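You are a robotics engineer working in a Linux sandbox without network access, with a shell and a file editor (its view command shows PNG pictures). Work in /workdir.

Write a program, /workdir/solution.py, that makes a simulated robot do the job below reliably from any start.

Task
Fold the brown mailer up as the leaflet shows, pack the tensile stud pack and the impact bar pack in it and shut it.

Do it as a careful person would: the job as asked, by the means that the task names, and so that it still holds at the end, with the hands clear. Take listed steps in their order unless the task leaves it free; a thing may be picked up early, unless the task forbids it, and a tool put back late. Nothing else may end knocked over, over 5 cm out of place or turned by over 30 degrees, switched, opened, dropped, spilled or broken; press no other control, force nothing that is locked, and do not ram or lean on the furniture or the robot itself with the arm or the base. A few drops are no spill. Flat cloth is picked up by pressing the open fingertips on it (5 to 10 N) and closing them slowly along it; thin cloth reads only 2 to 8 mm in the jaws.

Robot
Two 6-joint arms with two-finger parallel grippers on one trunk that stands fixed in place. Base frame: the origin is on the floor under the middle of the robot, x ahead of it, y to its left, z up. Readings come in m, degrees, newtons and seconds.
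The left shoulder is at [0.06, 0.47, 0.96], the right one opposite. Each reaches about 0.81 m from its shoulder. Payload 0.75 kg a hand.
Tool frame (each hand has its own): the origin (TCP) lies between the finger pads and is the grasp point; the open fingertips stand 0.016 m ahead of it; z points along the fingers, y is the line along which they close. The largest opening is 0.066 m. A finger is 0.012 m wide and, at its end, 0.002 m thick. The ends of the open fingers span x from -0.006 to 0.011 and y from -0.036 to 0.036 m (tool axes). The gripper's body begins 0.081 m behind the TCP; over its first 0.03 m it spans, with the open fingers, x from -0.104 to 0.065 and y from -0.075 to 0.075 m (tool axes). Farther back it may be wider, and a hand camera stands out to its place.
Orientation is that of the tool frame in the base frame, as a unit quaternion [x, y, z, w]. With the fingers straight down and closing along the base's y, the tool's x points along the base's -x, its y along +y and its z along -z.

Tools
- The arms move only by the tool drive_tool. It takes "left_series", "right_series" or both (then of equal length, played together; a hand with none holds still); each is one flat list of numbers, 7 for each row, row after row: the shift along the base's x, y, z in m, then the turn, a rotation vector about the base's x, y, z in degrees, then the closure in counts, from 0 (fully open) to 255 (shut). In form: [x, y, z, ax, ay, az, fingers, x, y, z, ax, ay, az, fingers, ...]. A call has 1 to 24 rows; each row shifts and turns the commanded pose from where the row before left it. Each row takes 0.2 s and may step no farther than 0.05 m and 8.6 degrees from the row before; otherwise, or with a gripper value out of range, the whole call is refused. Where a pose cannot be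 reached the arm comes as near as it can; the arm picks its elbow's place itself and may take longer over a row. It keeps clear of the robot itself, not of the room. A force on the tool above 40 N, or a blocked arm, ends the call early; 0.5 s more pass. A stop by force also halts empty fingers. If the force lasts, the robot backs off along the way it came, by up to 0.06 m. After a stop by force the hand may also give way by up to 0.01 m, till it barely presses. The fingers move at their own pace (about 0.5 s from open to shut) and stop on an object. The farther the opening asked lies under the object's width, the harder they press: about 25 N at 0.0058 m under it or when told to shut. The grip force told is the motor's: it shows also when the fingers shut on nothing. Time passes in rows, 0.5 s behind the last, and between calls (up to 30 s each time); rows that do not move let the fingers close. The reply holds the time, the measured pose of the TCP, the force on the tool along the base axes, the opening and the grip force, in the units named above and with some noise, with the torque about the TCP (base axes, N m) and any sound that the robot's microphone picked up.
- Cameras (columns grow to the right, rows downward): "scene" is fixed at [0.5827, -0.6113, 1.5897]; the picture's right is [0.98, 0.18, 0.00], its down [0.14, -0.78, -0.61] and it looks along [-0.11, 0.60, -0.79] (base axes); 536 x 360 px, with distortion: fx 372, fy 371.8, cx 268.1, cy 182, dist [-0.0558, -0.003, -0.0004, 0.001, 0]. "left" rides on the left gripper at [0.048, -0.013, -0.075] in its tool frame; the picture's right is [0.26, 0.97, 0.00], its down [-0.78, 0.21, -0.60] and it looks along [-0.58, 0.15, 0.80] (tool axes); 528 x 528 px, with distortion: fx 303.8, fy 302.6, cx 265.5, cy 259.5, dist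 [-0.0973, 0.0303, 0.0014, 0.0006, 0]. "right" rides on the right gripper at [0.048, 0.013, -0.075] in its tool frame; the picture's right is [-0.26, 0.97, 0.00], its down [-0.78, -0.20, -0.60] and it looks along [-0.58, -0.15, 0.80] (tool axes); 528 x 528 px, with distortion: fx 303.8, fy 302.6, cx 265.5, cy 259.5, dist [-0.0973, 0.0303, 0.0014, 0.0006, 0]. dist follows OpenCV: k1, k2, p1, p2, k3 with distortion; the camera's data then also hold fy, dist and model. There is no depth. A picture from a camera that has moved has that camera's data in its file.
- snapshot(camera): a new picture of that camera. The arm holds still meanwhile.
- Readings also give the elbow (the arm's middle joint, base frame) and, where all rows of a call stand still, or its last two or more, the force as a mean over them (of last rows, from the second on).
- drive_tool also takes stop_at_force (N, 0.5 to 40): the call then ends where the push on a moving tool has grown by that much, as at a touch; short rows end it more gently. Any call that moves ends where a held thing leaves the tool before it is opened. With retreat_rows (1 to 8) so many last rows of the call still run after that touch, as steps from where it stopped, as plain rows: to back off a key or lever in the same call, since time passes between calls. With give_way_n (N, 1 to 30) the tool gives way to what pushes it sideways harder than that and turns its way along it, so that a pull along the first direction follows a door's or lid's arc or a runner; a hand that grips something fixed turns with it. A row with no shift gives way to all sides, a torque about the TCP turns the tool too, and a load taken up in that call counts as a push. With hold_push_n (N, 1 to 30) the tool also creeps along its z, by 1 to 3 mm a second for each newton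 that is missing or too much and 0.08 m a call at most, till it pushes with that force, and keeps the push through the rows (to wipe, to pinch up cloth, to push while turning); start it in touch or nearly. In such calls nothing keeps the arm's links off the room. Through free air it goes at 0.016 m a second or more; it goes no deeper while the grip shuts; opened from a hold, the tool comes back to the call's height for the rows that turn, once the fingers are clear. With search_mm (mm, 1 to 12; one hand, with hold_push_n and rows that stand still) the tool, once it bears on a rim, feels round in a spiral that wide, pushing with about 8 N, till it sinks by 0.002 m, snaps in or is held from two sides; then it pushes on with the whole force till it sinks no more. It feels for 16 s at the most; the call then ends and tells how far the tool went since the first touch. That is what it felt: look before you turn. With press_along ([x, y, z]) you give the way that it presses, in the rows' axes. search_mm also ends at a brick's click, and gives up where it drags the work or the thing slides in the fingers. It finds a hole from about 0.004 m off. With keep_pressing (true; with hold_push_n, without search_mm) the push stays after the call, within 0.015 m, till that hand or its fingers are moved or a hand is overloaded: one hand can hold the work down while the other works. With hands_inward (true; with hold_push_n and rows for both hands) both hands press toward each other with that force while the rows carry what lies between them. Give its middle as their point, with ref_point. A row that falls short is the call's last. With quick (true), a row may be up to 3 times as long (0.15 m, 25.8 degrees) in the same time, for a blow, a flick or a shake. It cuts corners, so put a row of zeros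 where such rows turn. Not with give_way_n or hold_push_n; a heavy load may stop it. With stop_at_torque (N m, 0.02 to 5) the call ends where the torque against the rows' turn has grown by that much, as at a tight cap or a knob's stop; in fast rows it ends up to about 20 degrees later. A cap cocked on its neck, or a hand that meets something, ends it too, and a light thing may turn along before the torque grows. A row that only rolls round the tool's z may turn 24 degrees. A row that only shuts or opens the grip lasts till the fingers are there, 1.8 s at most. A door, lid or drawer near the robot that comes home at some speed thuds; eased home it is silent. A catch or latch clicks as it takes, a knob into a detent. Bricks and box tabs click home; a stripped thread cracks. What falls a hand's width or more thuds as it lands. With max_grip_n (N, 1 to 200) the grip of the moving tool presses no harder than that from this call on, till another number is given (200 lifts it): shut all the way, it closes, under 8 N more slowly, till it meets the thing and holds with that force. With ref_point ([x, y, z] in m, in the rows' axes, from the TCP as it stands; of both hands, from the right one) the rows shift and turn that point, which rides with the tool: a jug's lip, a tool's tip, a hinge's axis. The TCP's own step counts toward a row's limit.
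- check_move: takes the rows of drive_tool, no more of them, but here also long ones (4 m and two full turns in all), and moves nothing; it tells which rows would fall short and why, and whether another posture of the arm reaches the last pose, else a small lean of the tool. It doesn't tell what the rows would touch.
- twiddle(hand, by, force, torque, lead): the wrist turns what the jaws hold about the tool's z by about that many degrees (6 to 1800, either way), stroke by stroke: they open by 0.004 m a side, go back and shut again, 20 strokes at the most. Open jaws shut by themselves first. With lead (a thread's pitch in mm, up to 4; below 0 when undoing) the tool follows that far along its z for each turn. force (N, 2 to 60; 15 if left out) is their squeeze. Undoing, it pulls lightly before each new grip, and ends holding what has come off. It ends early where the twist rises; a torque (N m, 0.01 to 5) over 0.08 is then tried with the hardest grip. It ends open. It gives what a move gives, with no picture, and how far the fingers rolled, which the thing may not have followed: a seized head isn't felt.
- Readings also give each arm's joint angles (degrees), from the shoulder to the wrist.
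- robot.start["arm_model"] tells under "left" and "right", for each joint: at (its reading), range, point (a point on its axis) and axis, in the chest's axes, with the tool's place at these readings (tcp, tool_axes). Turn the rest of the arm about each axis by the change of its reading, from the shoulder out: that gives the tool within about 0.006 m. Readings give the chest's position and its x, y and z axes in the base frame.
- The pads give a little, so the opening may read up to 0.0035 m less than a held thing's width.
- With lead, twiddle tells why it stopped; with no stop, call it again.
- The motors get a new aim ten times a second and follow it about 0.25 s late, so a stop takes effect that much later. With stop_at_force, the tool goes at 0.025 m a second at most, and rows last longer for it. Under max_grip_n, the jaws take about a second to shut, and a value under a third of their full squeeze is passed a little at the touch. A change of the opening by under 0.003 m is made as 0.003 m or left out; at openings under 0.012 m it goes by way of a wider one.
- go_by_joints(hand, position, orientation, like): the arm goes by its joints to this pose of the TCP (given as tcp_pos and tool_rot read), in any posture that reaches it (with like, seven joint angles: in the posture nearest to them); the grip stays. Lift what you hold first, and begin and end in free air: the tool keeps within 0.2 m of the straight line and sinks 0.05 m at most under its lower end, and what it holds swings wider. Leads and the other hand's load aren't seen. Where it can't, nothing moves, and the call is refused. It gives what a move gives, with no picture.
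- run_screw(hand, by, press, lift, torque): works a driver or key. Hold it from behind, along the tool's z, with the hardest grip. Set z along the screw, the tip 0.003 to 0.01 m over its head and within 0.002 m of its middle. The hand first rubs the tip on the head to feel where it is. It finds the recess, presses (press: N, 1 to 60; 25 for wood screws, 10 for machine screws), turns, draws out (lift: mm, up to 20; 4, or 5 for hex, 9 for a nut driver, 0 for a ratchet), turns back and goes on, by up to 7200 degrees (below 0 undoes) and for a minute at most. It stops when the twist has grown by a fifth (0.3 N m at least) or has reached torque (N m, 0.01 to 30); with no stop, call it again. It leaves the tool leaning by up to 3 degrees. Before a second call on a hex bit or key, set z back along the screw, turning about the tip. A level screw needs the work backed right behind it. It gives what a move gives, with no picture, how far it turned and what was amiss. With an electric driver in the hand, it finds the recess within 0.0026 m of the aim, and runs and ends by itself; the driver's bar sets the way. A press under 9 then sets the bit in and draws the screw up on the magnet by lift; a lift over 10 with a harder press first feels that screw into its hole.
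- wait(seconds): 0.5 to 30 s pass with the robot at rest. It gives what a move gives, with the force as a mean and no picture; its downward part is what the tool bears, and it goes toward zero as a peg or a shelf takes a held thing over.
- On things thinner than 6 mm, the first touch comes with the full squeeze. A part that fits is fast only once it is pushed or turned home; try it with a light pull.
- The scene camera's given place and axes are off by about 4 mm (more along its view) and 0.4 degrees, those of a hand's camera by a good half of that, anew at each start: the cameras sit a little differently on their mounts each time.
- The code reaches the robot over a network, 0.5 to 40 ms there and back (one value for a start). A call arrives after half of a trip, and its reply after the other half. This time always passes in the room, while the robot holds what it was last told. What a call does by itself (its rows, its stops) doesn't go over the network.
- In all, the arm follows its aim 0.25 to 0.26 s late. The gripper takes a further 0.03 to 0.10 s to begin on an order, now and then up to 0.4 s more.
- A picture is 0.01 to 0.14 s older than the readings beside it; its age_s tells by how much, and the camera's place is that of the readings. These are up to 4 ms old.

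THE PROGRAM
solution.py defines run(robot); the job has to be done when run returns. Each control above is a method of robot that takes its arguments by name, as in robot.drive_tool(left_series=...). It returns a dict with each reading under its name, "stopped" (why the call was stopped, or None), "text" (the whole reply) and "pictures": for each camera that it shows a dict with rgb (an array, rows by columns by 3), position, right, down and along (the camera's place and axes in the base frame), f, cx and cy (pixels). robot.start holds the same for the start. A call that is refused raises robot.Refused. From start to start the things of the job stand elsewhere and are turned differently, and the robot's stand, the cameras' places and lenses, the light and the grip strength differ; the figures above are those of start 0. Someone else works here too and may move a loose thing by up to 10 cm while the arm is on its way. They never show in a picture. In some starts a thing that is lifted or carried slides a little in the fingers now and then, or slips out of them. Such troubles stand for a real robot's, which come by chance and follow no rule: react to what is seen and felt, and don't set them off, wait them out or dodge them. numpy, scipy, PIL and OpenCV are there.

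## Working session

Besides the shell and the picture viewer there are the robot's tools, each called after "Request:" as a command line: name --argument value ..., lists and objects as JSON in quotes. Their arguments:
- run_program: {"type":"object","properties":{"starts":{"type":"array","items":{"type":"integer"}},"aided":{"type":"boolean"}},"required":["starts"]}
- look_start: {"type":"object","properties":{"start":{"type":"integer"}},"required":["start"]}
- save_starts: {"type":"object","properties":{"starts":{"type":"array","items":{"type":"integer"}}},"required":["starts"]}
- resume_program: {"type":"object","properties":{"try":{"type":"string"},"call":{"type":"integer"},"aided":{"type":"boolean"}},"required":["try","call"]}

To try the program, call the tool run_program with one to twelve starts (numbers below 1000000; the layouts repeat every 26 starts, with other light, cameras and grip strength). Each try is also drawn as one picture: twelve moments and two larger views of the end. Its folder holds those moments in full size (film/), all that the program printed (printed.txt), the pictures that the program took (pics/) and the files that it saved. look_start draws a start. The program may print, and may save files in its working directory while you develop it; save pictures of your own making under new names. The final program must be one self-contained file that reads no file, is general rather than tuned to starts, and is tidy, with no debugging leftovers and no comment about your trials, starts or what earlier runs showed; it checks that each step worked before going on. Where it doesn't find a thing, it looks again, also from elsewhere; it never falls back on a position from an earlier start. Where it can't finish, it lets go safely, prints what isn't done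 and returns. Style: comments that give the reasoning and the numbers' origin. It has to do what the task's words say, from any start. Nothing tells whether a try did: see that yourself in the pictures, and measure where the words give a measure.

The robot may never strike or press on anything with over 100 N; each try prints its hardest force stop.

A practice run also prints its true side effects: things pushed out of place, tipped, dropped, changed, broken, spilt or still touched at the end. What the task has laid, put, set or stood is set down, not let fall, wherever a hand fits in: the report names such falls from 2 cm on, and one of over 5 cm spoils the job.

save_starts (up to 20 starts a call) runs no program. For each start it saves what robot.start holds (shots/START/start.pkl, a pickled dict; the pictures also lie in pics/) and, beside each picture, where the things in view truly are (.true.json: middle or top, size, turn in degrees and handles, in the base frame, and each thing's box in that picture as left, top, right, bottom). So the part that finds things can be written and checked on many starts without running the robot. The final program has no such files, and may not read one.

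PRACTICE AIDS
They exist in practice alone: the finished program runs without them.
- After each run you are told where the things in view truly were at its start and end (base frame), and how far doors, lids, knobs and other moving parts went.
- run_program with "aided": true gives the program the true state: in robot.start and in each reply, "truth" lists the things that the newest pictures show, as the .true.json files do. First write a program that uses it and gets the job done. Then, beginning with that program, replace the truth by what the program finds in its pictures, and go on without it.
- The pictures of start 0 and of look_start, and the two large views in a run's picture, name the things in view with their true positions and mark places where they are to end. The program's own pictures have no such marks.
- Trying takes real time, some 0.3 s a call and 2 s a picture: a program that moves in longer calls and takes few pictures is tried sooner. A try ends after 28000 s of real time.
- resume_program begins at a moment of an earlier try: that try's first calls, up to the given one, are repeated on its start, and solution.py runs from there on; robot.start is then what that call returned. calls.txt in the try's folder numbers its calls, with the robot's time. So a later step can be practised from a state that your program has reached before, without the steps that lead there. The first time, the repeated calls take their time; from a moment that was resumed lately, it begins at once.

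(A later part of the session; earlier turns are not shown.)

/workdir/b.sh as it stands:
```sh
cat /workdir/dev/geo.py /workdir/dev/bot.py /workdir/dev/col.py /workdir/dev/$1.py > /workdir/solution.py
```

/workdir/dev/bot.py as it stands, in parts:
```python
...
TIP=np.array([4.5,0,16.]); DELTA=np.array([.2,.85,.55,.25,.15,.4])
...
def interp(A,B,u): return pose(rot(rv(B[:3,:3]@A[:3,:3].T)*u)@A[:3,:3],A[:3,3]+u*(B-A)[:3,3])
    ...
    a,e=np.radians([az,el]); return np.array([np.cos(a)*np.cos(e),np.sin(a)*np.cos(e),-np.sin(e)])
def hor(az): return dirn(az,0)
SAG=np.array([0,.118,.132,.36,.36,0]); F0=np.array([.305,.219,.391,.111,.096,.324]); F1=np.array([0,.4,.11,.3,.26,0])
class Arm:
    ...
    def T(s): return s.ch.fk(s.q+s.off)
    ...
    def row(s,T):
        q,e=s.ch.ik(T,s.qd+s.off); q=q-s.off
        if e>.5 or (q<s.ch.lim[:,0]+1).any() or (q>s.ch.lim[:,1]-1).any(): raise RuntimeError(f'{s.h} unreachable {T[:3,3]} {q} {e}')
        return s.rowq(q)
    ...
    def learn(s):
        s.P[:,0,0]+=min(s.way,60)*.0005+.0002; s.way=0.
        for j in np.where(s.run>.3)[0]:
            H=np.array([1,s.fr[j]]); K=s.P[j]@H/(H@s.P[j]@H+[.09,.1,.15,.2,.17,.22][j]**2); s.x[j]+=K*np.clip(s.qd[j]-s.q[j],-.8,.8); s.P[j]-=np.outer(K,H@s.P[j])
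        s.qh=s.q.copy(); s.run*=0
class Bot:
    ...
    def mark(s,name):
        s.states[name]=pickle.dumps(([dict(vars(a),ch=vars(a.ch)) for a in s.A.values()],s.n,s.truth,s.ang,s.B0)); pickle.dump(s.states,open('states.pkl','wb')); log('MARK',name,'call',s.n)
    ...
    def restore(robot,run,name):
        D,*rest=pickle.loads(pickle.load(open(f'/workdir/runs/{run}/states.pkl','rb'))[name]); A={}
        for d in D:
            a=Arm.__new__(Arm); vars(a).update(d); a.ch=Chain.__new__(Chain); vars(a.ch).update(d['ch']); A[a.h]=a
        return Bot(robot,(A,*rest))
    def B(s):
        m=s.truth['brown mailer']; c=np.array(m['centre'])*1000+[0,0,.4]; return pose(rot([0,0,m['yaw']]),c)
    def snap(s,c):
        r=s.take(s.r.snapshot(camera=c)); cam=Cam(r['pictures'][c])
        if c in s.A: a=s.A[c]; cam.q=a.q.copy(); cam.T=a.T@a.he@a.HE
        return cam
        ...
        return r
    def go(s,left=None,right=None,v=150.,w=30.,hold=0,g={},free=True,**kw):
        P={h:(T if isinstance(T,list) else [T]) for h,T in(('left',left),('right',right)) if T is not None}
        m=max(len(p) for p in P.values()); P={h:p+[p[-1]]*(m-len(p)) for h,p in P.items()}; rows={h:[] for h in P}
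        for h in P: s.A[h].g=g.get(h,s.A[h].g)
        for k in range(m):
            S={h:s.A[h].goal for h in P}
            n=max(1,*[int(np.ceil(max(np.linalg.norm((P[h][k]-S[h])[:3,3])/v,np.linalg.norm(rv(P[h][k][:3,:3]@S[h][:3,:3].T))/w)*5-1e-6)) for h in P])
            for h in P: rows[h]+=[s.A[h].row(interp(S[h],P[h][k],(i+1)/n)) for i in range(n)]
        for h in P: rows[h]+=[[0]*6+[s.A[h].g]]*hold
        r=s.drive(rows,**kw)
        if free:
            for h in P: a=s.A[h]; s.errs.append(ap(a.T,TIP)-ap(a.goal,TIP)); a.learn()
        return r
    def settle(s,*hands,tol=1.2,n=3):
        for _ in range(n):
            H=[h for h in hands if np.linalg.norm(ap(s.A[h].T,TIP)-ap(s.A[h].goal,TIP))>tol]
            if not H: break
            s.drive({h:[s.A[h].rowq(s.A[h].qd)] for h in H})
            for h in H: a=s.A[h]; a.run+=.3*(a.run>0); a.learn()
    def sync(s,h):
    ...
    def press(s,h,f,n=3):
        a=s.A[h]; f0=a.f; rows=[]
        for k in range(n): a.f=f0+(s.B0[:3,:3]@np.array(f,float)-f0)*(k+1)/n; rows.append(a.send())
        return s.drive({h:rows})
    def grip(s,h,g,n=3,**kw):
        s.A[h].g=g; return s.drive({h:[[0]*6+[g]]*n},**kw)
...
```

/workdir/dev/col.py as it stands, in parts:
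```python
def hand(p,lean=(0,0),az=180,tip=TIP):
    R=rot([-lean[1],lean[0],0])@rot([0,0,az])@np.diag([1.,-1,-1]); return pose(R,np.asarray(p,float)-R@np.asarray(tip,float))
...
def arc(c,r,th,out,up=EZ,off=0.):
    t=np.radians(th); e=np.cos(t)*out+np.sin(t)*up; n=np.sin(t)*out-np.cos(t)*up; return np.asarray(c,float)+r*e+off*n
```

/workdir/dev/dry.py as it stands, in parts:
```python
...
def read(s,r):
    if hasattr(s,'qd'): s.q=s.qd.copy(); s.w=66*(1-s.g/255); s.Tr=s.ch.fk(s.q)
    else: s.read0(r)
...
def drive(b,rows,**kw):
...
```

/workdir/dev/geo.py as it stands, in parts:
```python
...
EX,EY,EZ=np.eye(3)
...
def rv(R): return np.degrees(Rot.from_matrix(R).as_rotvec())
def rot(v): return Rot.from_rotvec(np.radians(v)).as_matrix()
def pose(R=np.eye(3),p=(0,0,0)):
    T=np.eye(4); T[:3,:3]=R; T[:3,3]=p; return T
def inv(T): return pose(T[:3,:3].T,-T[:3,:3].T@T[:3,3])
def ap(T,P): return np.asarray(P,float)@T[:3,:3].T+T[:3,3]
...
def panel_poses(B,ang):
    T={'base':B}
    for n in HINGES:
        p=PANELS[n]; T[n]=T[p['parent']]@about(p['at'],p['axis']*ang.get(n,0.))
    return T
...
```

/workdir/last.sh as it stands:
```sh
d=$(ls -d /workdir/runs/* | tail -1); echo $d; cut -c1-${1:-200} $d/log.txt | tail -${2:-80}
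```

Request:
resume_program --try "018_start4" --call 23 --aided true

```text
start 4: the program ran to its end; ended at 85 s after 33 calls; force stops 0; side effects: sp mailer is still touched; picture: runs/021_start4/film.png
truly, at the start (base frame, m): brown mailer middle [0.371, 0.027, 0.741], turned -53.0 degrees; tensile stud pack middle [0.647, -0.148, 0.756], turned -17.0 degrees; brown mailer inside top [0.375, 0.029, 0.743], turned -53.0 degrees; impact bar pack middle [0.62, -0.24, 0.756], turned -17.0 degrees; brown mailer left outer wall middle [0.294, 0.129, 0.741], turned to 0.0 degrees (shut 90.0, open 0.0); brown mailer left wall top middle [0.274, 0.155, 0.741], turned to 0.0 degrees (shut 90.0, open 0.0); brown mailer left front ear middle [0.226, 0.07, 0.741], turned to -0.0 degrees (shut 90.0, open 0.0); brown mailer left inner wall middle [0.255, 0.181, 0.741], turned to 0.0 degrees (shut 90.0, open 0.0); brown mailer left back ear middle [0.369, 0.179, 0.741], turned to 0.0 degrees (shut 90.0, open 0.0); brown mailer front wall middle [0.299, -0.028, 0.741], turned to 0.0 degrees (shut 90.0, open 0.0); brown mailer back wall middle [0.444, 0.082, 0.741], turned to -0.0 degrees (shut 90.0, open 0.0); brown mailer left lid wing middle [0.451, 0.223, 0.741], turned to 0.0 degrees (shut 90.0, open 0.0); brown mailer lid middle [0.515, 0.136, 0.741], turned to -0.0 degrees (shut 90.0, open 0.0); brown mailer right outer wall middle [0.449, -0.075, 0.741], turned to 0.0 degrees (shut 90.0, open 0.0); brown mailer right front ear middle [0.374, -0.125, 0.741], turned to -0.0 degrees (shut 90.0, open 0.0); brown mailer right back ear middle [0.517, -0.016, 0.741], turned to 0.0 degrees (shut 90.0, open 0.0)
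truly, at the end (base frame, m): brown mailer middle [0.37, 0.027, 0.741], turned -53.0 degrees; tensile stud pack middle [0.647, -0.148, 0.756], turned -17.0 degrees; brown mailer inside top [0.374, 0.029, 0.743], turned -53.0 degrees; impact bar pack middle [0.62, -0.24, 0.756], turned -17.0 degrees; brown mailer front wall middle [0.298, -0.028, 0.742], turned to 0.4 degrees (shut 90.0, open 0.0); brown mailer lid middle [0.514, 0.137, 0.742], turned to -0.1 degrees (shut 90.0, open 0.0); brown mailer left lid wing middle [0.449, 0.224, 0.742], turned to -0.0 degrees (shut 90.0, open 0.0); brown mailer tuck flap middle [0.582, 0.189, 0.742], turned to 0.9 degrees (shut 90.0, open 0.0); brown mailer left front ear middle [0.225, 0.069, 0.742], turned to 0.0 degrees (shut 90.0, open 0.0); brown mailer left outer wall middle [0.293, 0.128, 0.742], turned to 0.0 degrees (shut 90.0, open 0.0); brown mailer back wall middle [0.443, 0.082, 0.742], turned to 0.1 degrees (shut 90.0, open 0.0); brown mailer left wall top middle [0.273, 0.155, 0.742], turned to -0.0 degrees (shut 90.0, open 0.0); brown mailer right front ear middle [0.374, -0.125, 0.742], turned to 0.0 degrees (shut 90.0, open 0.0); brown mailer right outer wall middle [0.448, -0.075, 0.742], turned to 0.0 degrees (shut 90.0, open 0.0); brown mailer left back ear middle [0.367, 0.178, 0.742], turned to -0.0 degrees (shut 90.0, open 0.0); brown mailer right lid wing middle [0.581, 0.051, 0.742], turned to -0.0 degrees (shut 90.0, open 0.0)
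truly, parts that move: brown mailer left outer wall turns from 90 (shut) to 0 (open) degrees: 0 at the start, 0 to 0 on the way, 0 at the end; brown mailer left wall top turns from 90 (shut) to 0 (open) degrees: 0 at the start, 0 to 0 on the way, -0 at the end; brown mailer left front ear turns from 90 (shut) to 0 (open) degrees: -0 at the start, -0 to -0 on the way, 0 at the end; brown mailer left inner wall turns from 90 (shut) to 0 (open) degrees: 0 at the start, 0 to 0 on the way, -0 at the end; brown mailer left back ear turns from 90 (shut) to 0 (open) degrees: 0 at the start, 0 to 0 on the way, -0 at the end; brown mailer front wall turns from 90 (shut) to 0 (open) degrees: 0 at the start, 0 to 0.4 on the way, 0.4 at the end; brown mailer back wall turns from 90 (shut) to 0 (open) degrees: -0 at the start, -0 to 7.7 on the way, 0.1 at the end; brown mailer left lid wing turns from 90 (shut) to 0 (open) degrees: 0 at the start, 0 to 0 on the way, -0 at the end
```

```bash
cd /workdir && sh last.sh 300 40
```

```text
/workdir/runs/021_start4
26 hold l tip [-243.8  129.1  267.7] err [1.6 1.1 5.1] F [ 3.  0. -2.] r tip [-24.5 -42.1   4.3] err [ 0.5 -0.1  0.3] F [-0.  1. 13.] box [ 0.  0. -0.] -53.0 0 back=-0.0 lid=-0.0? tuck=None? wingL=0.0? bearL=0.0
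30 down l tip [-39.2 297.3   2. ] err [ 1.3 -1.8  2.7] F [1. 1. 6.] r tip [-24.4 -42.2   4.2] err [ 0.6 -0.2  0.2] F [-0.  1. 13.] box [ 0.  0. -0.] -53.0 0 back=-0.0 lid=0.0 tuck=-0.0 wingL=0.0 bearL=0.0
32 push l tip [-39.5 293.6   2.2] err [ 1.1 -1.1  2.5] F [8. 8. 0.] r tip [-24.5 -42.3   4.2] err [ 0.5 -0.3  0.2] F [-0. -0. 12.] box [ 0.  0. -0.] -53.0 0 back=-0.0 lid=0.0 tuck=-0.0 wingL=0.0 bearL=0.0
33 lift l tip [-40.3 292.9  15.6] err [0.3 0.8 2.9] F [ 1.  2. -4.] r tip [-24.5 -42.5   4.2] err [ 0.5 -0.5  0.2] F [ 1. -1. 14.] box [ 0.  0. -0.] -53.0 0 back=1.9 lid=1.9 tuck=0.0 wingL=0.0 bearL=0.0
34 lift l tip [-40.9 290.6  33.4] err [-0.4  3.5  2.9] F [ 1.  5. -6.] r tip [-24.5 -42.6   4.2] err [ 0.5 -0.6  0.2] F [ 2. -1. 13.] box [ 0.  0. -0.] -53.0 0 back=4.2 lid=4.6 tuck=0.6 wingL=0.0 bearL=0.0
35 lift l tip [-41.4 284.6  60.2] err [-0.8  6.5  4.7] F [ 0.  4. -5.] r tip [-24.7 -43.    4.1] err [ 0.3 -1.   0.1] F [ 0. -1. 14.] box [ 0.  0. -0.] -53.0 0 back=7.7 lid=8.6 tuck=2.3 wingL=0.0 bearL=0.0
36 lift l tip [-35.4 251.1  82. ] err [  5.2 -13.    1.7] F [ 3.  1. -5.] r tip [-24.7 -42.9   4.1] err [ 0.3 -0.9  0.1] F [ 1. -1. 14.] box [-1. -1. -0.] -53.0 0 back=0.1 lid=-0.1 tuck=0.9 wingL=-0.0 bearL=-0.0
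37 lift l tip [-37.9 230.7 106.3] err [  2.6 -11.3   1.1] F [14.  9. -4.] r tip [-24.7 -42.9   4.1] err [ 0.3 -0.9  0.1] F [ 0. -1. 13.] box [-1. -1. -0.] -53.0 0 back=0.1 lid=-0.1 tuck=0.9 wingL=-0.0 bearL=-0.0
38 lift l tip [-38.5 206.  122. ] err [  2.  -11.    1.8] F [14. 10. -3.] r tip [-24.7 -43.    4.2] err [ 0.3 -1.   0.2] F [ 0. -0. 12.] box [-1. -1. -0.] -53.0 0 back=0.1 lid=-0.1 tuck=0.9 wingL=-0.0 bearL=-0.0
39 up l tip [-38.5 206.  122. ] err [  2.  -11.    1.8] F [14. 10. -3.] r tip [-24.7 -43.    4.2] err [ 0.3 -1.   0.2] F [ 0. -0. 12.] box [-1. -1. -0.] -53.0 0 back=0.1 lid=-0.1 tuck=0.9 wingL=-0.0 bearL=-0.0
40 in l tip [-41.9 181.6 109.4] err [-1.4 -0.3 -0.4] F [1. 1. 3.] r tip [-24.7 -43.    4.2] err [ 0.3 -1.   0.2] F [ 0. -0. 13.] box [-1. -1. -0.] -53.0 0 back=0.1 lid=-0.1 tuck=0.9 wingL=-0.0 bearL=-0.0
41 in l tip [-41.6 147.7  84.4] err [-1.2  0.9 -0.3] F [1. 2. 3.] r tip [-24.7 -43.    4.2] err [ 0.3 -1.   0.2] F [ 0.  0. 13.] box [-1. -1. -0.] -53.0 0 back=0.1 lid=-0.1 tuck=0.9 wingL=-0.0 bearL=-0.0
42 in l tip [-42.2 116.3  53.3] err [-1.8 -0.5 -1.3] F [2. 2. 2.] r tip [-24.7 -43.    4.2] err [ 0.3 -1.   0.2] F [ 1. -0. 14.] box [-1. -1. -0.] -53.0 0 back=0.1 lid=-0.1 tuck=0.9 wingL=-0.0 bearL=-0.0
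43 in l tip [-42.2 116.3  53.3] err [-1.8 -0.5 -1.3] F [2. 2. 2.] r tip [-24.7 -43.    4.2] err [ 0.3 -1.   0.2] F [ 1. -0. 14.] box [-1. -1. -0.] -53.0 0 back=0.1 lid=-0.1 tuck=0.9 wingL=-0.0 bearL=-0.0
MARK mid call 43
44 fold 60 l tip [-40.7  89.3  42. ] err [-0.2  0.7  1.5] F [11.  6. -6.] r tip [-24.7 -43.    4.2] err [ 0.3 -1.   0.2] F [ 1.  0. 13.] box [-1. -1. -0.] -53.0 0 back=0.1 lid=-0.1 tuck=0.9? wingL=-0.0 bearL=-0.0
46 fold 90 l tip [-41.2  64.8  49. ] err [-0.7  0.   1.3] F [11.  5. -7.] r tip [-24.7 -43.    4.2] err [ 0.3 -1.   0.2] F [ 0. -0. 14.] box [-1. -1. -0.] -53.0 0 back=0.1 lid=-0.1 tuck=0.9? wingL=-0.0 bearL=-0.0
47 fold 110 l tip [-40.9  48.8  46.1] err [-0.4  0.6  0.8] F [12.  5. -6.] r tip [-24.7 -43.    4.2] err [ 0.3 -1.   0.2] F [ 1. -0. 13.] box [-1. -1. -0.] -53.0 0 back=0.1 lid=-0.1 tuck=0.9? wingL=-0.0 bearL=-0.0
49 fold 130 l tip [-41.4  33.7  36.4] err [-0.9  0.1 -0.9] F [1. 1. 4.] r tip [-24.7 -43.    4.2] err [ 0.3 -1.   0.2] F [ 0.  0. 14.] box [-1. -1. -0.] -53.0 0 back=0.1 lid=-0.1 tuck=0.9? wingL=-0.0 bearL=-0.0
50 fold 145 l tip [-41.5  25.1  28.3] err [-1.   0.2 -0.1] F [2. 2. 4.] r tip [-24.7 -43.    4.2] err [ 0.3 -1.   0.2] F [ 1.  2. 13.] box [-1. -1. -0.] -53.0 0 back=0.1 lid=-0.1 tuck=0.9? wingL=-0.0 bearL=-0.0
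51 fold 160 l tip [-42.2  19.4  17.8] err [-1.7  0.7  0.4] F [2. 2. 3.] r tip [-24.7 -43.    4.2] err [ 0.3 -1.   0.2] F [ 1. -1. 12.] box [-1. -1. -0.] -53.0 0 back=0.1 lid=-0.1 tuck=0.9? wingL=-0.0 bearL=-0.0
53 fold 172 l tip [-41.4  16.    7.9] err [-0.9  0.   0.2] F [-9. -2.  4.] r tip [-24.7 -43.    4.2] err [ 0.3 -1.   0.2] F [-0.  0. 14.] box [-1. -1. -0.] -53.0 0 back=0.1 lid=-0.1 tuck=0.9? wingL=-0.0 bearL=-0.0
54 back l tip [-42.4  85.7  42.5] err [-1.9  0.8 -0.1] F [-9. -4.  3.] r tip [-24.7 -43.    4.2] err [ 0.3 -1.   0.2] F [ 1. -1. 14.] box [-1. -1. -0.] -53.0 0 back=0.1 lid=-0.1 tuck=0.9? wingL=-0.0 bearL=-0.0
56 end l tip [-43.7 184.8  68.8] err [-3.2  2.9 -0.8] F [-12.  -8.   4.] r tip [-24.7 -43.    4.2] err [ 0.3 -1.   0.2] F [ 1.  0. 13.] box [-1. -1. -0.] -53.0 0 back=0.1 lid=-0.1 tuck=0.9 wingL=-0.0 bearL=-0.0
```

```bash
cd /workdir && cat > dev/e12.py <<'E'
def cnt(w): return float(np.clip(255*(1-w/66),0,255))
def run(robot):
    b=Bot.restore(robot,'018_start4','cal'); B=b.B0; H=lambda *a,**k:B@hand(*a,**k)
    N=('back','lid','tuck')
    def say(t,snap=False):
        if snap: b.snap('scene')
        b.say(t+f' w={b.L.w:.1f}',*N,hands=['left'])
    x=-45; hy=240.1; r=52.5
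    def P(lam,d,w,dz=0):
        R=rot([lam,0,0])@hand((0,0,0),(-15,0),180)[:3,:3]; return B@pose(R,np.array([x,hy-d,1.4+dz])-R@[9,-(w/2+1+2*(lam>0)),16])
    def chord(lam,d,s): l=np.radians(lam); return d*np.cos(l)+np.sqrt(max(r*r-(s+d*np.sin(l))**2,0))
    b.go(left=[P(-3,9,66,100),P(-3,9,66,12)],g={'left':0}); b.settle('left'); b.snap('left')
    b.go(left=P(-3,9,66,1),v=25,free=False); b.press('left',[0,0,-12]); say('down')
    b.grip('left',cnt(50),n=5,max_grip_n=9); say('squeeze')
    w=b.L.w
    for lam in(8,20,35,50):
        b.go(left=P(lam,9,w-2+chord(lam,9,0)-chord(0,9,0),1),w=15,free=False); say(f'lam {lam}')
    say('top',True)
    b.go(left=P(20,12,66,1),w=20,free=False,g={'left':0}); say('open'); b.L.f*=0
    b.go(left=[P(10,12,66,6),P(0,16,66,6)],free=False); say('rest')
    s=r*np.sin(np.radians(b.ang.get('tuck',25)))
    b.go(left=P(0,16,66,1),v=25,free=False); b.press('left',[0,0,-12]); b.grip('left',cnt(50),n=5); say('squeeze2')
    for lam in(10,20,30,40):
        w=chord(lam,16,s)-2; b.go(left=P(lam,16,w,1),w=15,free=False,g={'left':cnt(w-8)}); say(f'lam {lam} {w:.0f}')
    b.mark('r2'); say('end',True)
E
sh b.sh e12; python3 dev/dry.py 4
```

```text
left min [ 23.  -3.  71. -79.  31. -38.] max [ 44.  49. 104.  14.  77.  47.]
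```

Request:
resume_program --try "018_start4" --call 23 --aided true

```text
start 4: the program ran to its end; ended at 76 s after 23 calls; force stops 0; side effects: sp mailer lid is still touched; picture: runs/022_start4/film.png
truly, at the start (base frame, m): brown mailer middle [0.371, 0.027, 0.741], turned -53.0 degrees; tensile stud pack middle [0.647, -0.148, 0.756], turned -17.0 degrees; brown mailer inside top [0.375, 0.029, 0.743], turned -53.0 degrees; impact bar pack middle [0.62, -0.24, 0.756], turned -17.0 degrees; brown mailer left outer wall middle [0.294, 0.129, 0.741], turned to 0.0 degrees (shut 90.0, open 0.0); brown mailer left wall top middle [0.274, 0.155, 0.741], turned to 0.0 degrees (shut 90.0, open 0.0); brown mailer left front ear middle [0.226, 0.07, 0.741], turned to -0.0 degrees (shut 90.0, open 0.0); brown mailer left inner wall middle [0.255, 0.181, 0.741], turned to 0.0 degrees (shut 90.0, open 0.0); brown mailer left back ear middle [0.369, 0.179, 0.741], turned to 0.0 degrees (shut 90.0, open 0.0); brown mailer front wall middle [0.299, -0.028, 0.741], turned to 0.0 degrees (shut 90.0, open 0.0); brown mailer back wall middle [0.444, 0.082, 0.741], turned to -0.0 degrees (shut 90.0, open 0.0); brown mailer left lid wing middle [0.451, 0.223, 0.741], turned to 0.0 degrees (shut 90.0, open 0.0); brown mailer lid middle [0.515, 0.136, 0.741], turned to -0.0 degrees (shut 90.0, open 0.0); brown mailer right outer wall middle [0.449, -0.075, 0.741], turned to 0.0 degrees (shut 90.0, open 0.0); brown mailer right front ear middle [0.374, -0.125, 0.741], turned to -0.0 degrees (shut 90.0, open 0.0); brown mailer right back ear middle [0.517, -0.016, 0.741], turned to 0.0 degrees (shut 90.0, open 0.0)
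truly, at the end (base frame, m): brown mailer middle [0.366, 0.025, 0.742], turned -52.0 degrees; tensile stud pack middle [0.647, -0.148, 0.756], turned -17.0 degrees; brown mailer inside top [0.37, 0.028, 0.743], turned -52.0 degrees; impact bar pack middle [0.62, -0.24, 0.756], turned -17.0 degrees; brown mailer tuck flap middle [0.577, 0.189, 0.742], turned to 0.7 degrees (shut 90.0, open 0.0); brown mailer lid middle [0.509, 0.136, 0.741], turned to -0.0 degrees (shut 90.0, open 0.0); brown mailer left lid wing middle [0.443, 0.223, 0.742], turned to 0.0 degrees (shut 90.0, open 0.0); brown mailer right lid wing middle [0.577, 0.051, 0.742], turned to 0.0 degrees (shut 90.0, open 0.0); brown mailer back wall middle [0.438, 0.081, 0.742], turned to -0.0 degrees (shut 90.0, open 0.0); mailer leaflet middle [0.669, 0.338, 0.873], turned -60.0 degrees; brown mailer right back ear middle [0.512, -0.016, 0.742], turned to 0.0 degrees (shut 90.0, open 0.0); brown mailer left outer wall middle [0.288, 0.127, 0.742], turned to 0.0 degrees (shut 90.0, open 0.0); brown mailer left wall top middle [0.268, 0.152, 0.742], turned to 0.0 degrees (shut 90.0, open 0.0); brown mailer left inner wall middle [0.248, 0.178, 0.742], turned to 0.0 degrees (shut 90.0, open 0.0); brown mailer right outer wall middle [0.445, -0.076, 0.742], turned to 0.0 degrees (shut 90.0, open 0.0); brown mailer right wall top middle [0.465, -0.102, 0.742], turned to 0.0 degrees (shut 90.0, open 0.0)
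truly, parts that move: brown mailer left outer wall turns from 90 (shut) to 0 (open) degrees: 0 at the start, 0 to 0 on the way, 0 at the end; brown mailer left wall top turns from 90 (shut) to 0 (open) degrees: 0 at the start, 0 to 0 on the way, 0 at the end; brown mailer left front ear turns from 90 (shut) to 0 (open) degrees: -0 at the start, -0 to -0 on the way, -0 at the end; brown mailer left inner wall turns from 90 (shut) to 0 (open) degrees: 0 at the start, 0 to 0 on the way, 0 at the end; brown mailer left back ear turns from 90 (shut) to 0 (open) degrees: 0 at the start, 0 to 0 on the way, 0 at the end; brown mailer front wall turns from 90 (shut) to 0 (open) degrees: 0 at the start, 0 to 0 on the way, 0 at the end; brown mailer back wall turns from 90 (shut) to 0 (open) degrees: -0 at the start, -0 to -0 on the way, -0 at the end; brown mailer left lid wing turns from 90 (shut) to 0 (open) degrees: 0 at the start, 0 to 0 on the way, 0 at the end
```

```bash
cd /workdir && sh last.sh 300 40; d=$(ls -d runs/* | tail -1); ls $d/pics
```

```text
/workdir/runs/022_start4
30 down w=65.6 l tip [-40.4 267.1   3.3] err [0.2 2.  1.5] F [-0. -0. 14.] box [ 0.  0. -0.] -53.0 0 back=-0.0 lid=-0.0 tuck=-0.0
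31 squeeze w=49.6 l tip [-40.3 271.8   2.8] err [0.3 6.7 1. ] F [ 5.  4. 12.] box [0. 4. 1.] -53.0 0 back=-0.0 lid=-0.0 tuck=0.0
32 lam 8 w=48.8 l tip [-44.5 266.4   7.5] err [-3.9  9.   0.2] F [9. 9. 6.] box [-1. -0.  1.] -52.0 0 back=0.0 lid=-0.0 tuck=0.1
33 lam 20 w=48.4 l tip [-44.4 262.2  12.4] err [-3.8  6.6 -0.2] F [7. 6. 7.] box [-1. -0.  1.] -52.0 0 back=0.0 lid=-0.0 tuck=0.1
34 lam 35 w=48.0 l tip [-44.1 257.8  17.8] err [-3.4  6.2 -0.4] F [ 3.  2. 15.] box [-1. -1.  1.] -52.0 0 back=0.0 lid=-0.0 tuck=0.1
35 lam 50 w=47.6 l tip [-44.4 252.2  22.2] err [-3.7  5.9 -0.1] F [ 5.  4. 13.] box [-1. -1.  1.] -52.0 0 back=0.0 lid=-0.0 tuck=0.1
36 top w=47.6 l tip [-44.4 252.2  22.2] err [-3.7  5.9 -0.1] F [ 5.  4. 13.] box [-1. -1.  1.] -52.0 0 back=0.0 lid=-0.0 tuck=0.1
37 open w=64.8 l tip [-45.3 268.8  15.1] err [-4.7  7.3 -0.7] F [-7. -1. 13.] box [-1. -2.  1.] -52.0 0 back=0.0 lid=-0.0 tuck=0.1
38 rest w=65.6 l tip [-41.2 258.8   8. ] err [-0.6  0.7 -0.5] F [-10.  -6.   3.] box [-1. -7.  1.] -52.0 0 back=0.0 lid=-0.0 tuck=0.1
41 squeeze2 w=59.0 l tip [-38.4 257.4   3.5] err [ 2.2 -0.7 -0. ] F [-1. -0. 12.] box [-0. -5.  1.] -52.0 0 back=-0.0 lid=0.0 tuck=0.2
42 lam 10 66 w=56.4 l tip [-39.6 255.8   8.8] err [ 1.  -3.6 -1. ] F [11.  5.  5.] box [-0. -5.  1.] -52.0 0 back=-0.0 lid=-0.0 tuck=0.7
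43 lam 20 65 w=56.2 l tip [-39.7 253.9  13.9] err [ 0.9 -3.2 -1.8] F [11.  4.  6.] box [-0. -5.  1.] -52.0 0 back=-0.0 lid=-0.0 tuck=0.7
44 lam 30 64 w=56.0 l tip [-40.4 250.4  18.6] err [ 0.3 -3.3 -2.3] F [10.  4.  4.] box [-1. -5.  1.] -52.0 0 back=-0.0 lid=-0.0 tuck=0.7
45 lam 40 62 w=52.0 l tip [-41.2 245.8  21.1] err [-0.5 -3.5 -3.9] F [6. 2. 9.] box [-1. -5.  1.] -52.0 0 back=-0.0 lid=-0.0 tuck=0.7
MARK r2 call 45
46 end w=52.0 l tip [-41.2 245.8  21.1] err [-0.5 -3.5 -3.9] F [6. 2. 9.] box [-1. -5.  1.] -52.0 0 back=-0.0 lid=-0.0 tuck=0.7
031_scene.json
031_scene.png
037_left.json
037_left.png
046_scene.json
046_scene.png
059_scene.json
059_scene.png
```

```bash
cd /workdir && python3 - <<'E'
s=open('dev/bot.py').read()
a=s.index("    def go(s,left"); e=s.index("    def settle")
s=s[:a]+'''    def go(s,left=None,right=None,v=150.,w=30.,hold=0,g={},free=True,**kw):
        P={h:[t if isinstance(t,tuple) else (t,None,None) for t in (T if isinstance(T,list) else [T])] for h,T in(('left',left),('right',right)) if T is not None}
        m=max(len(p) for p in P.values()); P={h:p+[p[-1]]*(m-len(p)) for h,p in P.items()}; rows={h:[] for h in P}
        for h in P: s.A[h].g=g.get(h,s.A[h].g)
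        for k in range(m):
            S={h:s.A[h].goal for h in P}
            n=max(1,*[int(np.ceil(max(np.linalg.norm(ap(P[h][k][0],TIP)-ap(S[h],TIP))/v,np.linalg.norm(rv(P[h][k][0][:3,:3]@S[h][:3,:3].T))/w)*5-1e-6)) for h in P])
            for h in P:
                a=s.A[h]; T,f,wd=P[h][k]; f0,g0=a.f,a.g; E=pose(p=TIP)
                for u in (np.arange(n)+1)/n:
                    if f is not None: a.f=f0+u*(s.B0[:3,:3]@np.array(f,float)-f0)
                    if wd is not None: a.g=g0+u*(cnt(wd)-g0)
                    rows[h].append(a.row(interp(S[h]@E,T@E,u)@inv(E)))
        for h in P: rows[h]+=[[0]*6+[s.A[h].g]]*hold
        r=s.drive(rows,**kw)
        if free:
            for h in P: a=s.A[h]; s.errs.append(ap(a.T,TIP)-ap(a.goal,TIP)); a.learn()
        return r
'''+s[e:]
s=s.replace("def hor(az)","def cnt(w): return float(np.clip(255*(1-w/66),0,255))\ndef hor(az)")
open('dev/bot.py','w').write(s)
E
cat > dev/e13.py <<'E'
def run(robot):
    b=Bot.restore(robot,'018_start4','cal'); B=b.B0; H=lambda *a,**k:B@hand(*a,**k)
    N=('back','lid','tuck')
    def say(t,snap=False):
        if snap: b.snap('scene')
        b.say(t+f' w={b.L.w:.1f}',*N,hands=['left'])
    b.go(right=[H((-25,-42,120),(0,-25),-90),H((-25,-42,12),(0,-25),-90)]); b.go(right=H((-25,-42,4),(0,-25),-90),v=30); b.press('right',[0,0,-12])
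    x=-45; hy=240.1; r=52.5; c=np.array([x,hy,0]); tp=(9,34,16)
    def P(p,l=8,tp=tp): return H(p,(-15,l),180,tp)
    b.go(left=[P((x,297,100)),P((x,297,10))],g={'left':0}); b.settle('left'); b.snap('scene')
    b.go(left=(P((x,297,-1.4)),(0,0,-3),None),v=25,free=False); say('down')
    b.go(left=[(P((x,292.6,-1.4)),(0,-5,0),None)],v=15,free=False,hold=1); say('push')
    for ths in((5,10,18),(26,35),(45,55)):
        b.go(left=[(P(arc(c,r,t,EY)-[0,0,1.4]),-arc((0,0,0),5,t,EY),None) for t in ths],v=25,free=False); say(f'lift {ths[-1]}')
    b.go(left=[(P((x,300,30)),(0,0,0),None),P((x,300,5))],v=60); say('rest')
    t0=b.ang['tuck']; s=r*np.sin(np.radians(t0))-5
    for ths in((t0,t0+10,45),(60,75,90)):
        b.go(left=[(P(arc(c,r,t,EY,off=1.4),8*(90-t)/60,(9,34,16-s)),-arc((0,0,0),3,t,EY),None) for t in ths],v=30,free=False); say(f'sweep {ths[-1]}')
    b.go(left=(P((x,hy+3,22),0),(0,0,0),None),v=30,free=False); say('deep')
    b.go(left=(P((x,hy,22),0,(9,0,16)),None,0),v=40,free=False,hold=2); say('pinch',True)
    G=inv(panel_poses(B,dict(tuck=90))['tuck'])@b.L.goal; b.G=G; b.mark('pinch')
    def Q(bk,ld): return panel_poses(B,dict(back=bk,lid=ld,tuck=90-bk-ld))['tuck']@G
    for bk,ld in((10,8),(25,15),(45,20),(60,15),(60,-10),(75,-30)):
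        b.go(left=Q(bk,ld),v=40,free=False); say(f'crank {bk} {ld}')
    b.mark('crank'); say('end',True)
E
sh b.sh e13; python3 dev/dry.py 4
```

```text
Traceback (most recent call last):
  File "/workdir/dev/dry.py", line 47, in <module>
    G.run(Robot())
    ~~~~~^^^^^^^^^
  File "/workdir/solution.py", line 317, in run
    t0=b.ang['tuck']; s=r*np.sin(np.radians(t0))-5
       ~~~~~^^^^^^^^
KeyError: 'tuck'
```

```bash
cd /workdir && sed -i "s/t0=b.ang\['tuck'\]/t0=max(b.ang.get('tuck',0),18)/" dev/e13.py; sh b.sh e13; python3 dev/dry.py 4
```

```text
right min [ 37.  -5.  83. -24.  30.  34.] max [ 66.  44. 106.  -1.  77.  48.]
left min [ 21.  -3.  67.   1.  41. -42.] max [ 40.  50. 104.  20.  77.  25.]
```

Request:
resume_program --try "018_start4" --call 23 --aided true

```text
start 4: the program ran to its end; ended at 81 s after 26 calls; force stops 0; side effects: sp mailer is still touched; picture: runs/023_start4/film.png
truly, at the start (base frame, m): brown mailer middle [0.371, 0.027, 0.741], turned -53.0 degrees; tensile stud pack middle [0.647, -0.148, 0.756], turned -17.0 degrees; brown mailer inside top [0.375, 0.029, 0.743], turned -53.0 degrees; impact bar pack middle [0.62, -0.24, 0.756], turned -17.0 degrees; brown mailer left outer wall middle [0.294, 0.129, 0.741], turned to 0.0 degrees (shut 90.0, open 0.0); brown mailer left wall top middle [0.274, 0.155, 0.741], turned to 0.0 degrees (shut 90.0, open 0.0); brown mailer left front ear middle [0.226, 0.07, 0.741], turned to -0.0 degrees (shut 90.0, open 0.0); brown mailer left inner wall middle [0.255, 0.181, 0.741], turned to 0.0 degrees (shut 90.0, open 0.0); brown mailer left back ear middle [0.369, 0.179, 0.741], turned to 0.0 degrees (shut 90.0, open 0.0); brown mailer front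 wall middle [0.299, -0.028, 0.741], turned to 0.0 degrees (shut 90.0, open 0.0); brown mailer back wall middle [0.444, 0.082, 0.741], turned to -0.0 degrees (shut 90.0, open 0.0); brown mailer left lid wing middle [0.451, 0.223, 0.741], turned to 0.0 degrees (shut 90.0, open 0.0); brown mailer lid middle [0.515, 0.136, 0.741], turned to -0.0 degrees (shut 90.0, open 0.0); brown mailer right outer wall middle [0.449, -0.075, 0.741], turned to 0.0 degrees (shut 90.0, open 0.0); brown mailer right front ear middle [0.374, -0.125, 0.741], turned to -0.0 degrees (shut 90.0, open 0.0); brown mailer right back ear middle [0.517, -0.016, 0.741], turned to 0.0 degrees (shut 90.0, open 0.0)
truly, at the end (base frame, m): brown mailer middle [0.369, 0.027, 0.741], turned -52.0 degrees; tensile stud pack middle [0.647, -0.148, 0.756], turned -17.0 degrees; brown mailer inside top [0.372, 0.03, 0.743], turned -52.0 degrees; impact bar pack middle [0.62, -0.24, 0.756], turned -17.0 degrees; brown mailer front wall middle [0.297, -0.029, 0.742], turned to 0.0 degrees (shut 90.0, open 0.0); brown mailer left front ear middle [0.223, 0.068, 0.742], turned to 0.0 degrees (shut 90.0, open 0.0); brown mailer left outer wall middle [0.289, 0.128, 0.742], turned to 0.0 degrees (shut 90.0, open 0.0); brown mailer back wall middle [0.44, 0.084, 0.742], turned to 0.0 degrees (shut 90.0, open 0.0); brown mailer left wall top middle [0.269, 0.154, 0.742], turned to -0.0 degrees (shut 90.0, open 0.0); brown mailer right front ear middle [0.374, -0.124, 0.742], turned to 0.0 degrees (shut 90.0, open 0.0); brown mailer right outer wall middle [0.448, -0.073, 0.742], turned to 0.0 degrees (shut 90.0, open 0.0); brown mailer left back ear middle [0.363, 0.179, 0.742], turned to 0.0 degrees (shut 90.0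, open 0.0); brown mailer left inner wall middle [0.249, 0.179, 0.742], turned to -0.0 degrees (shut 90.0, open 0.0); brown mailer lid middle [0.51, 0.139, 0.742], turned to -0.0 degrees (shut 90.0, open 0.0); brown mailer right wall top middle [0.468, -0.099, 0.742], turned to 0.0 degrees (shut 90.0, open 0.0); brown mailer left lid wing middle [0.444, 0.225, 0.742], turned to 0.0 degrees (shut 90.0, open 0.0)
truly, parts that move: brown mailer left outer wall turns from 90 (shut) to 0 (open) degrees: 0 at the start, 0 to 0 on the way, 0 at the end; brown mailer left wall top turns from 90 (shut) to 0 (open) degrees: 0 at the start, 0 to 0 on the way, -0 at the end; brown mailer left front ear turns from 90 (shut) to 0 (open) degrees: -0 at the start, -0 to -0 on the way, 0 at the end; brown mailer left inner wall turns from 90 (shut) to 0 (open) degrees: 0 at the start, 0 to 0 on the way, -0 at the end; brown mailer left back ear turns from 90 (shut) to 0 (open) degrees: 0 at the start, 0 to 0 on the way, 0 at the end; brown mailer front wall turns from 90 (shut) to 0 (open) degrees: 0 at the start, 0 to 0 on the way, 0 at the end; brown mailer back wall turns from 90 (shut) to 0 (open) degrees: -0 at the start, -0 to 4.7 on the way, 0 at the end; brown mailer left lid wing turns from 90 (shut) to 0 (open) degrees: 0 at the start, 0 to 0 on the way, 0 at the end
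```

```bash
cd /workdir && sh last.sh 300 40; d=$(ls -d runs/* | tail -1); ls $d/pics
```

```text
/workdir/runs/023_start4
32 down w=65.2 l tip [-42.4 263.    6.4] err [-1.1 -0.4  2. ] F [ 2.  1. 11.] box [ 0.  0. -0.] -53.0 0 back=-0.0 lid=0.0 tuck=-0.0
33 push w=66.0 l tip [-40.5 259.6   7.4] err [0.8 0.5 2.9] F [11. 11. -3.] box [ 0.  0. -0.] -53.0 0 back=0.0 lid=0.0 tuck=-0.0
34 lift 18 w=66.0 l tip [-42.5 257.9  19.7] err [-1.2  1.5 -1. ] F [12. 12. -5.] box [-1. -1. -0.] -53.0 0 back=1.6 lid=1.9 tuck=-0.0
35 lift 35 w=66.0 l tip [-44.1 256.   32.8] err [-2.8  6.5 -1.7] F [12. 13. -4.] box [-1. -1. -0.] -52.0 0 back=3.4 lid=4.0 tuck=0.3
36 lift 55 w=66.0 l tip [-47.5 252.6  45.9] err [-6.2 16.  -1.5] F [11. 14. -4.] box [-1. -2. -0.] -52.0 0 back=4.7 lid=6.4 tuck=1.3
37 rest w=66.0 l tip [-42.2 267.2  10.2] err [-0.9  0.8 -0.7] F [-0. -1.  3.] box [-1. -2. -0.] -52.0 0 back=-0.0 lid=0.0 tuck=1.2
38 sweep 45 w=66.0 l tip [-36.1 234.2  26.7] err [ 2.1 -9.1 -3.3] F [13.  7. -6.] box [-1. -2. -0.] -52.0 0 back=0.0 lid=-0.0 tuck=0.2
39 sweep 90 w=66.0 l tip [-39.1 206.3  38.8] err [-1.4 -1.2 -4.1] F [12.  6. -5.] box [-1. -2. -0.] -52.0 0 back=0.0 lid=-0.0 tuck=0.2
40 deep w=66.0 l tip [-39.  207.9  24.3] err [ 1.6 -1.2  1.1] F [ 0. -1.  4.] box [-1. -2. -0.] -52.0 0 back=0.0 lid=-0.0 tuck=0.2
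42 pinch w=0.0 l tip [-39.8 239.6  24.4] err [ 0.9 -0.5  1.2] F [-11.  -6.   2.] box [-1. -2. -0.] -52.0 0 back=0.0 lid=-0.0 tuck=0.2
MARK pinch call 42
43 crank 10 8 w=0.0 l tip [-38.4 232.7  71.6] err [ 2.2 -0.6  1.3] F [-0.  1. -6.] box [-1. -2. -0.] -52.0 0 back=0.0 lid=-0.0 tuck=0.2
44 crank 25 15 w=0.0 l tip [-39.9 205.9 126.6] err [ 0.7 -0.7  1.7] F [ 1.  0. -5.] box [-1. -2. -0.] -52.0 0 back=0.0 lid=-0.0 tuck=0.2
45 crank 45 20 w=0.0 l tip [-40.3 152.2 174.2] err [ 0.3 -1.6  0.9] F [12.  4. -1.] box [-1. -2. -0.] -52.0 0 back=0.0 lid=-0.0 tuck=0.2?
46 crank 60 15 w=0.0 l tip [-40.2 120.  190.3] err [ 0.4 -1.9  0.5] F [12.  3. -0.] box [-1. -2. -0.] -52.0 0 back=0.0 lid=-0.0 tuck=0.2?
47 crank 60 -10 w=0.0 l tip [-39.6 166.6 166.9] err [ 1.1 -1.2  1. ] F [-11.  -3.  -0.] box [-1. -2. -0.] -52.0 0 back=0.0 lid=-0.0 tuck=0.2?
48 crank 75 -30 w=0.0 l tip [-39.4 160.4 166.4] err [ 1.2 -0.9  1.6] F [12.  5. -0.] box [-1. -2. -0.] -52.0 0 back=0.0 lid=-0.0 tuck=0.2?
MARK crank call 48
49 end w=0.0 l tip [-39.4 160.4 166.4] err [ 1.2 -0.9  1.6] F [12.  5. -0.] box [-1. -2. -0.] -52.0 0 back=0.0 lid=-0.0 tuck=0.2?
031_scene.json
031_scene.png
041_scene.json
041_scene.png
055_scene.json
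055_scene.png
063_scene.json
063_scene.png
```

```bash
cd /workdir && cat dev/e8.py; cut -c1-220 runs/018_start4/log.txt | tail -32; cat dev/e9.py;  cut -c1-220 runs/019_start4/log.txt | tail -32
```

```text
def run(robot):
    b=Bot.restore(robot,'018_start4','cal'); B=b.B0
    Rp=lambda z:B@at([40,88,z],unit(dirn(90,45)+[-.35,0,0]),hor(180))
    b.go(right=Rp(60),g={'right':255}); b.go(right=Rp(12),v=60); b.settle('right')
    b.go(right=Rp(4),v=30,free=False); b.press('right',[0,0,-15]); b.say('hold',hands=['right'])
    def say(t): b.snap('scene'); log(b.n,t,b.tip('left',tp).round(1),b.ang['bearL'] if 'bearL' in b.fresh else None,b.ang['back'],(B[:3,:3].T@b.L.F).round(0),b.truth['brown mailer']['centre'],b.truth['brown mailer']['yaw'])
    tp=np.array([4.5,-34,16.])
    Lp=lambda x,z,t=10:B@at([x,86,z],dirn(0,90-t),dirn(0,-t),tp)
    cs=lambda a:(np.cos(np.radians(a)),np.sin(np.radians(a)))
    b.go(left=Lp(-157,60),g={'left':0}); b.go(left=Lp(-157,8),v=60); b.settle('left')
    b.go(left=Lp(-157,-1.5),v=30,free=False); b.go(left=Lp(-152.5,-1.),v=30,free=False); b.press('left',[5,0,0])
    b.go(left=[Lp(-94.9-58*cs(a)[0],-1+58*cs(a)[1]) for a in range(5,56,5)],v=25,free=False); say('a55')
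    b.L.f=np.zeros(3); b.go(left=Lp(-170,50),v=60); say('off'); tp=TIP
    for top in(75,90,105,120,135,150,165):
        a0=b.ang['bearL']; dx=ap(inv(B),np.array(b.truth['brown mailer']['centre'])*1000)[0]
        def P(a):
            c,s=cs(a)
            return Lp(dx-94.9-58*c-8,58*s-10) if a<70 else Lp(dx-94.9-48*c-4*s,48*s-4*c)
        b.go(left=Lp(-175,58*cs(a0)[1]-10),g={'left':255})
        b.go(left=[P(a) for a in np.arange(top,a0-8,-7.5)[::-1]],v=40,free=False); say(f'fold {top}')
        b.go(left=[P(a) for a in np.arange(top,a0-8,-15)],v=80,free=False); b.go(left=Lp(-175,50)); say('   released')
    robot.wait(seconds=30); say('later')
39 a10 [-151.3   85.1    7.9] 8.0 -0.0 [-6.  1. -7.] [0.373, 0.025, 0.742] -53.0
40 a15 [-150.6   85.1   12.4] 12.7 -0.0 [-6. -1. -6.] [0.373, 0.025, 0.742] -53.0
41 a20 [-149.1   85.    18.2] 18.6 -0.0 [-5.  1. -7.] [0.373, 0.025, 0.742] -53.0
42 a25 [-147.8   85.    21.7] 22.5 -0.0 [-6.  2. -7.] [0.373, 0.025, 0.742] -53.0
43 a30 [-145.8   84.7   27. ] 28.0 -0.0 [-5.  1. -5.] [0.373, 0.025, 0.742] -53.0
45 off [-174.7   85.1   27.1] 8.9 -0.0 [ 8.  1. -5.] [0.373, 0.025, 0.742] -53.0
46 later [-176.5   85.3   27.9] 8.9 -0.0 [ 6.  1. -6.] [0.373, 0.025, 0.742] -53.0
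MARK lifted call 46
50 fold [-152.8   86.8   -0.5] 6.4 -0.0 [-23.  -1.  16.] [0.373, 0.025, 0.742] -53.0
52    released [-163.9   86.2    2.7] 7.0 -0.0 [ 7.  0. -5.] [0.373, 0.025, 0.742] -53.0
55 fold [-136.4   87.    10. ] 12.7 0.0 [-15.  -0.   4.] [0.381, 0.014, 0.742] -53.0
57    released [-165.1   85.7    2. ] 11.1 0.0 [ 8. -0. -7.] [0.381, 0.014, 0.742] -53.0
60 fold [-115.    86.5   24.5] 11.1 -0.0 [-8.  1.  4.] [0.381, 0.014, 0.742] -53.0
62    released [-164.6   85.9   10. ] 11.1 -0.0 [ 7. -1. -6.] [0.381, 0.014, 0.742] -53.0
65 fold [-100.    85.5   35.1] 11.1 -0.0 [-8. -1.  3.] [0.381, 0.014, 0.742] -53.0
67    released [-165.3   85.5   20.1] 11.1 -0.0 [ 8. -0. -5.] [0.381, 0.014, 0.742] -53.0
70 fold [-89.2  87.   35.8] 11.1 -0.0 [-5.  0.  2.] [0.381, 0.014, 0.742] -53.0
72    released [-165.2   87.1   19.5] 11.1 -0.0 [ 8.  1. -5.] [0.381, 0.014, 0.742] -53.0
75 fold [-74.1  85.2  34.9] 11.1 -0.0 [-10.  -0.   2.] [0.381, 0.014, 0.742] -53.0
77    released [-164.2   85.7   20.1] 11.1 -0.0 [ 8. -1. -6.] [0.381, 0.014, 0.742] -53.0
80 fold [-59.9  85.3  28.1] 11.1 -0.0 [-9.  0.  2.] [0.381, 0.014, 0.742] -53.0
82    released [-165.    85.1   12.8] 11.1 -0.0 [ 7.  0. -6.] [0.381, 0.014, 0.742] -53.0
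85 fold [-50.2  86.1  16.1] 11.1 -0.0 [-10.   1.   3.] [0.381, 0.014, 0.742] -53.0
87    released [-165.    86.6    2.5] 7.4 -0.0 [ 8. -0. -6.] [0.381, 0.014, 0.742] -53.0
90 fold [-48.9  85.7   5.6] 7.4 -0.0 [-10.   0.   3.] [0.381, 0.014, 0.742] -53.0
92    released [-165.3   86.6    2.4] 7.7 -0.0 [ 8. -1. -6.] [0.381, 0.014, 0.742] -53.0
94 later [-165.5   85.4   19.8] 7.7 -0.0 [ 7. -0. -5.] [0.381, 0.014, 0.742] -53.0
95 later [-165.5   85.4   19.8] 7.7 -0.0 [ 7. -0. -5.] [0.381, 0.014, 0.742] -53.0
[[0.4, 0.5, 0.2], [-1.2, 0.3, -0.2], [-1.1, -0.3, 0.8], [-0.7, -0.8, -0.9], [1.5, 1.2, 0.3], [-0.4, -0.6, 0.4], [1.3, -1.1, 1.1], [0.0, 1.3, 0.5], [3.4, -1.7, -0.6], [-1.6, -0.4, 0.1], [0.1, 0.1, -1.2], [0.2, 1.3, -0.9],
[[-0.19 -0.08 -0.1   0.33  0.15 -0.62]
 [ 0.98  1.13  1.11  1.21  1.02  1.44]] [[-0.09 -0.11  0.24  0.47  0.13 -0.61]
 [ 0.9   1.1   1.1   1.07  0.97  0.89]]
def run(robot):
    b=Bot(robot); rng=np.random.default_rng(5); D=[]
    q={'left':np.array([25.,15,80,10,60,10]),'right':np.array([25.,15,80,-10,60,10])}
    for h in HANDS:
        a=b.A[h]; T=a.ch.fk(q[h]); r=b.take(robot.go_by_joints(hand=h,position=[float(x) for x in T[:3,3]/1000],orientation=[float(x) for x in Rot.from_matrix(T[:3,:3]).as_quat()]))
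        a.cmd=T; log(h,q[h],a.q,r['text'][:300])
    def move(qq,hold,dq=6):
        n=int(np.ceil(max(abs((qq[h]-q[h])*[1,1,1,.6,.6,.6]).sum() for h in HANDS)/dq)); rows={}
        for h in HANDS:
            a=b.A[h]; rows[h]=[]
            for i in range(n):
                C=a.ch.fk(q[h]+(qq[h]-q[h])*(i+1)/n); rows[h].append([*((C-a.cmd)[:3,3]/1000),*rv(C[:3,:3]@a.cmd[:3,:3].T),255]); a.cmd=C
            rows[h]+=[[0]*6+[255]]*hold; q[h]=qq[h]
        r=b.drive(rows); D.append((dict(q),{h:b.A[h].q.copy() for h in HANDS},hold,{k:v for k,v in r.items() if k not in('pictures','truth','text')}))
    def ok(h,x):
        T,p,_=b.A[h].ch.fk(x,True); t=T[:3,3]*[1,1 if h=='left' else -1,1]
        return t[2]>(950 if h=='left' else 900) and t[2]<1080 and p[4,2]>t[2]+20 and t[0]>330 and (h=='right' or t[0]<540) and t[1]>150 and t[1]<480 and 25<x[4]<105 and 35<x[2]<130 and abs(x[3])<70 and abs(x[5])<100
    for k in range(140):
        qq={}
        for h in HANDS:
            for _ in range(5000):
                d=rng.choice([-1,1],6)*(rng.uniform(2,4,6) if k%3 else rng.uniform(2,[8,14,22,30,25,40]))
                if k%7==6: d=rng.normal(size=6)*.5
                if ok(h,q[h]+d) or (k<3 and ok(h,q[h]+2*d)): break
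            else: d=d*0
            qq[h]=q[h]+d
        move(qq,0,[5,2][k%2] if k%3 else 5)
        if k%4==0: move(qq,3)
        if k%20==0: move(qq,20)
    pickle.dump((robot.start['arm_model'],D),open('D.pkl','wb'))
28 hold r tip [40.3 90.3  6.2] err [0.3 2.3 2.2] F [ 2. -4. 13.] box [0. 0. 1.] -53.0 0
37 a55 [-122.6   86.4   50.8] 62.5 -0.0 [-12.  -1.   6.] [0.372, 0.026, 0.742] -53.0
39 off [-169.9   86.5   49.8] 28.1 -0.0 [ 9. -1. -3.] [0.372, 0.026, 0.742] -53.0
42 fold 75 [-110.2   87.6   46.6] 77.1 0.0 [-9.  1.  4.] [0.373, 0.025, 0.742] -53.0
45    released [-175.1   86.5   49.9] 36.8 0.0 [ 7.  0. -5.] [0.373, 0.025, 0.742] -53.0
48 fold 90 [-97.2  87.   47.7] 90.5 0.0 [-10.   0.   2.] [0.373, 0.025, 0.742] -53.0
51    released [-174.2   84.4   49.2] 44.2 0.0 [ 8.  1. -4.] [0.373, 0.025, 0.742] -53.0
54 fold 105 [-85.1  88.4  46.6] 103.3 0.0 [-10.   0.   2.] [0.373, 0.025, 0.742] -53.0
57    released [-174.3   86.3   50.4] 51.0 0.0 [ 8.  0. -4.] [0.373, 0.025, 0.742] -53.0
60 fold 120 [-73.1  88.3  42.6] 119.2 0.0 [-11.   0.   3.] [0.373, 0.025, 0.742] -53.0
63    released [-174.6   87.2   49.2] 59.5 0.0 [ 8. -0. -4.] [0.373, 0.025, 0.742] -53.0
66 fold 135 [-62.4  86.9  37.1] 133.4 0.0 [-11.  -0.   2.] [0.373, 0.025, 0.742] -53.0
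69    released [-174.4   85.9   51.3] 67.5 0.0 [ 8.  0. -4.] [0.373, 0.025, 0.742] -53.0
72 fold 150 [-54.7  87.3  26.1] 149.7 0.0 [-10.   0.   3.] [0.373, 0.025, 0.742] -53.0
75    released [-176.1   86.2   49.2] 76.2 0.0 [ 8.  0. -5.] [0.373, 0.025, 0.742] -53.0
78 fold 165 [-48.6  87.4  14.7] 165.3 -0.0 [-10.   0.   3.] [0.373, 0.025, 0.742] -53.0
81    released [-174.6   86.5   49.5] 85.1 -0.0 [ 8.  1. -5.] [0.373, 0.025, 0.742] -53.0
82 later [-174.6   86.5   49.5] 85.1 -0.0 [ 8.  1. -5.] [0.373, 0.025, 0.742] -53.0
```

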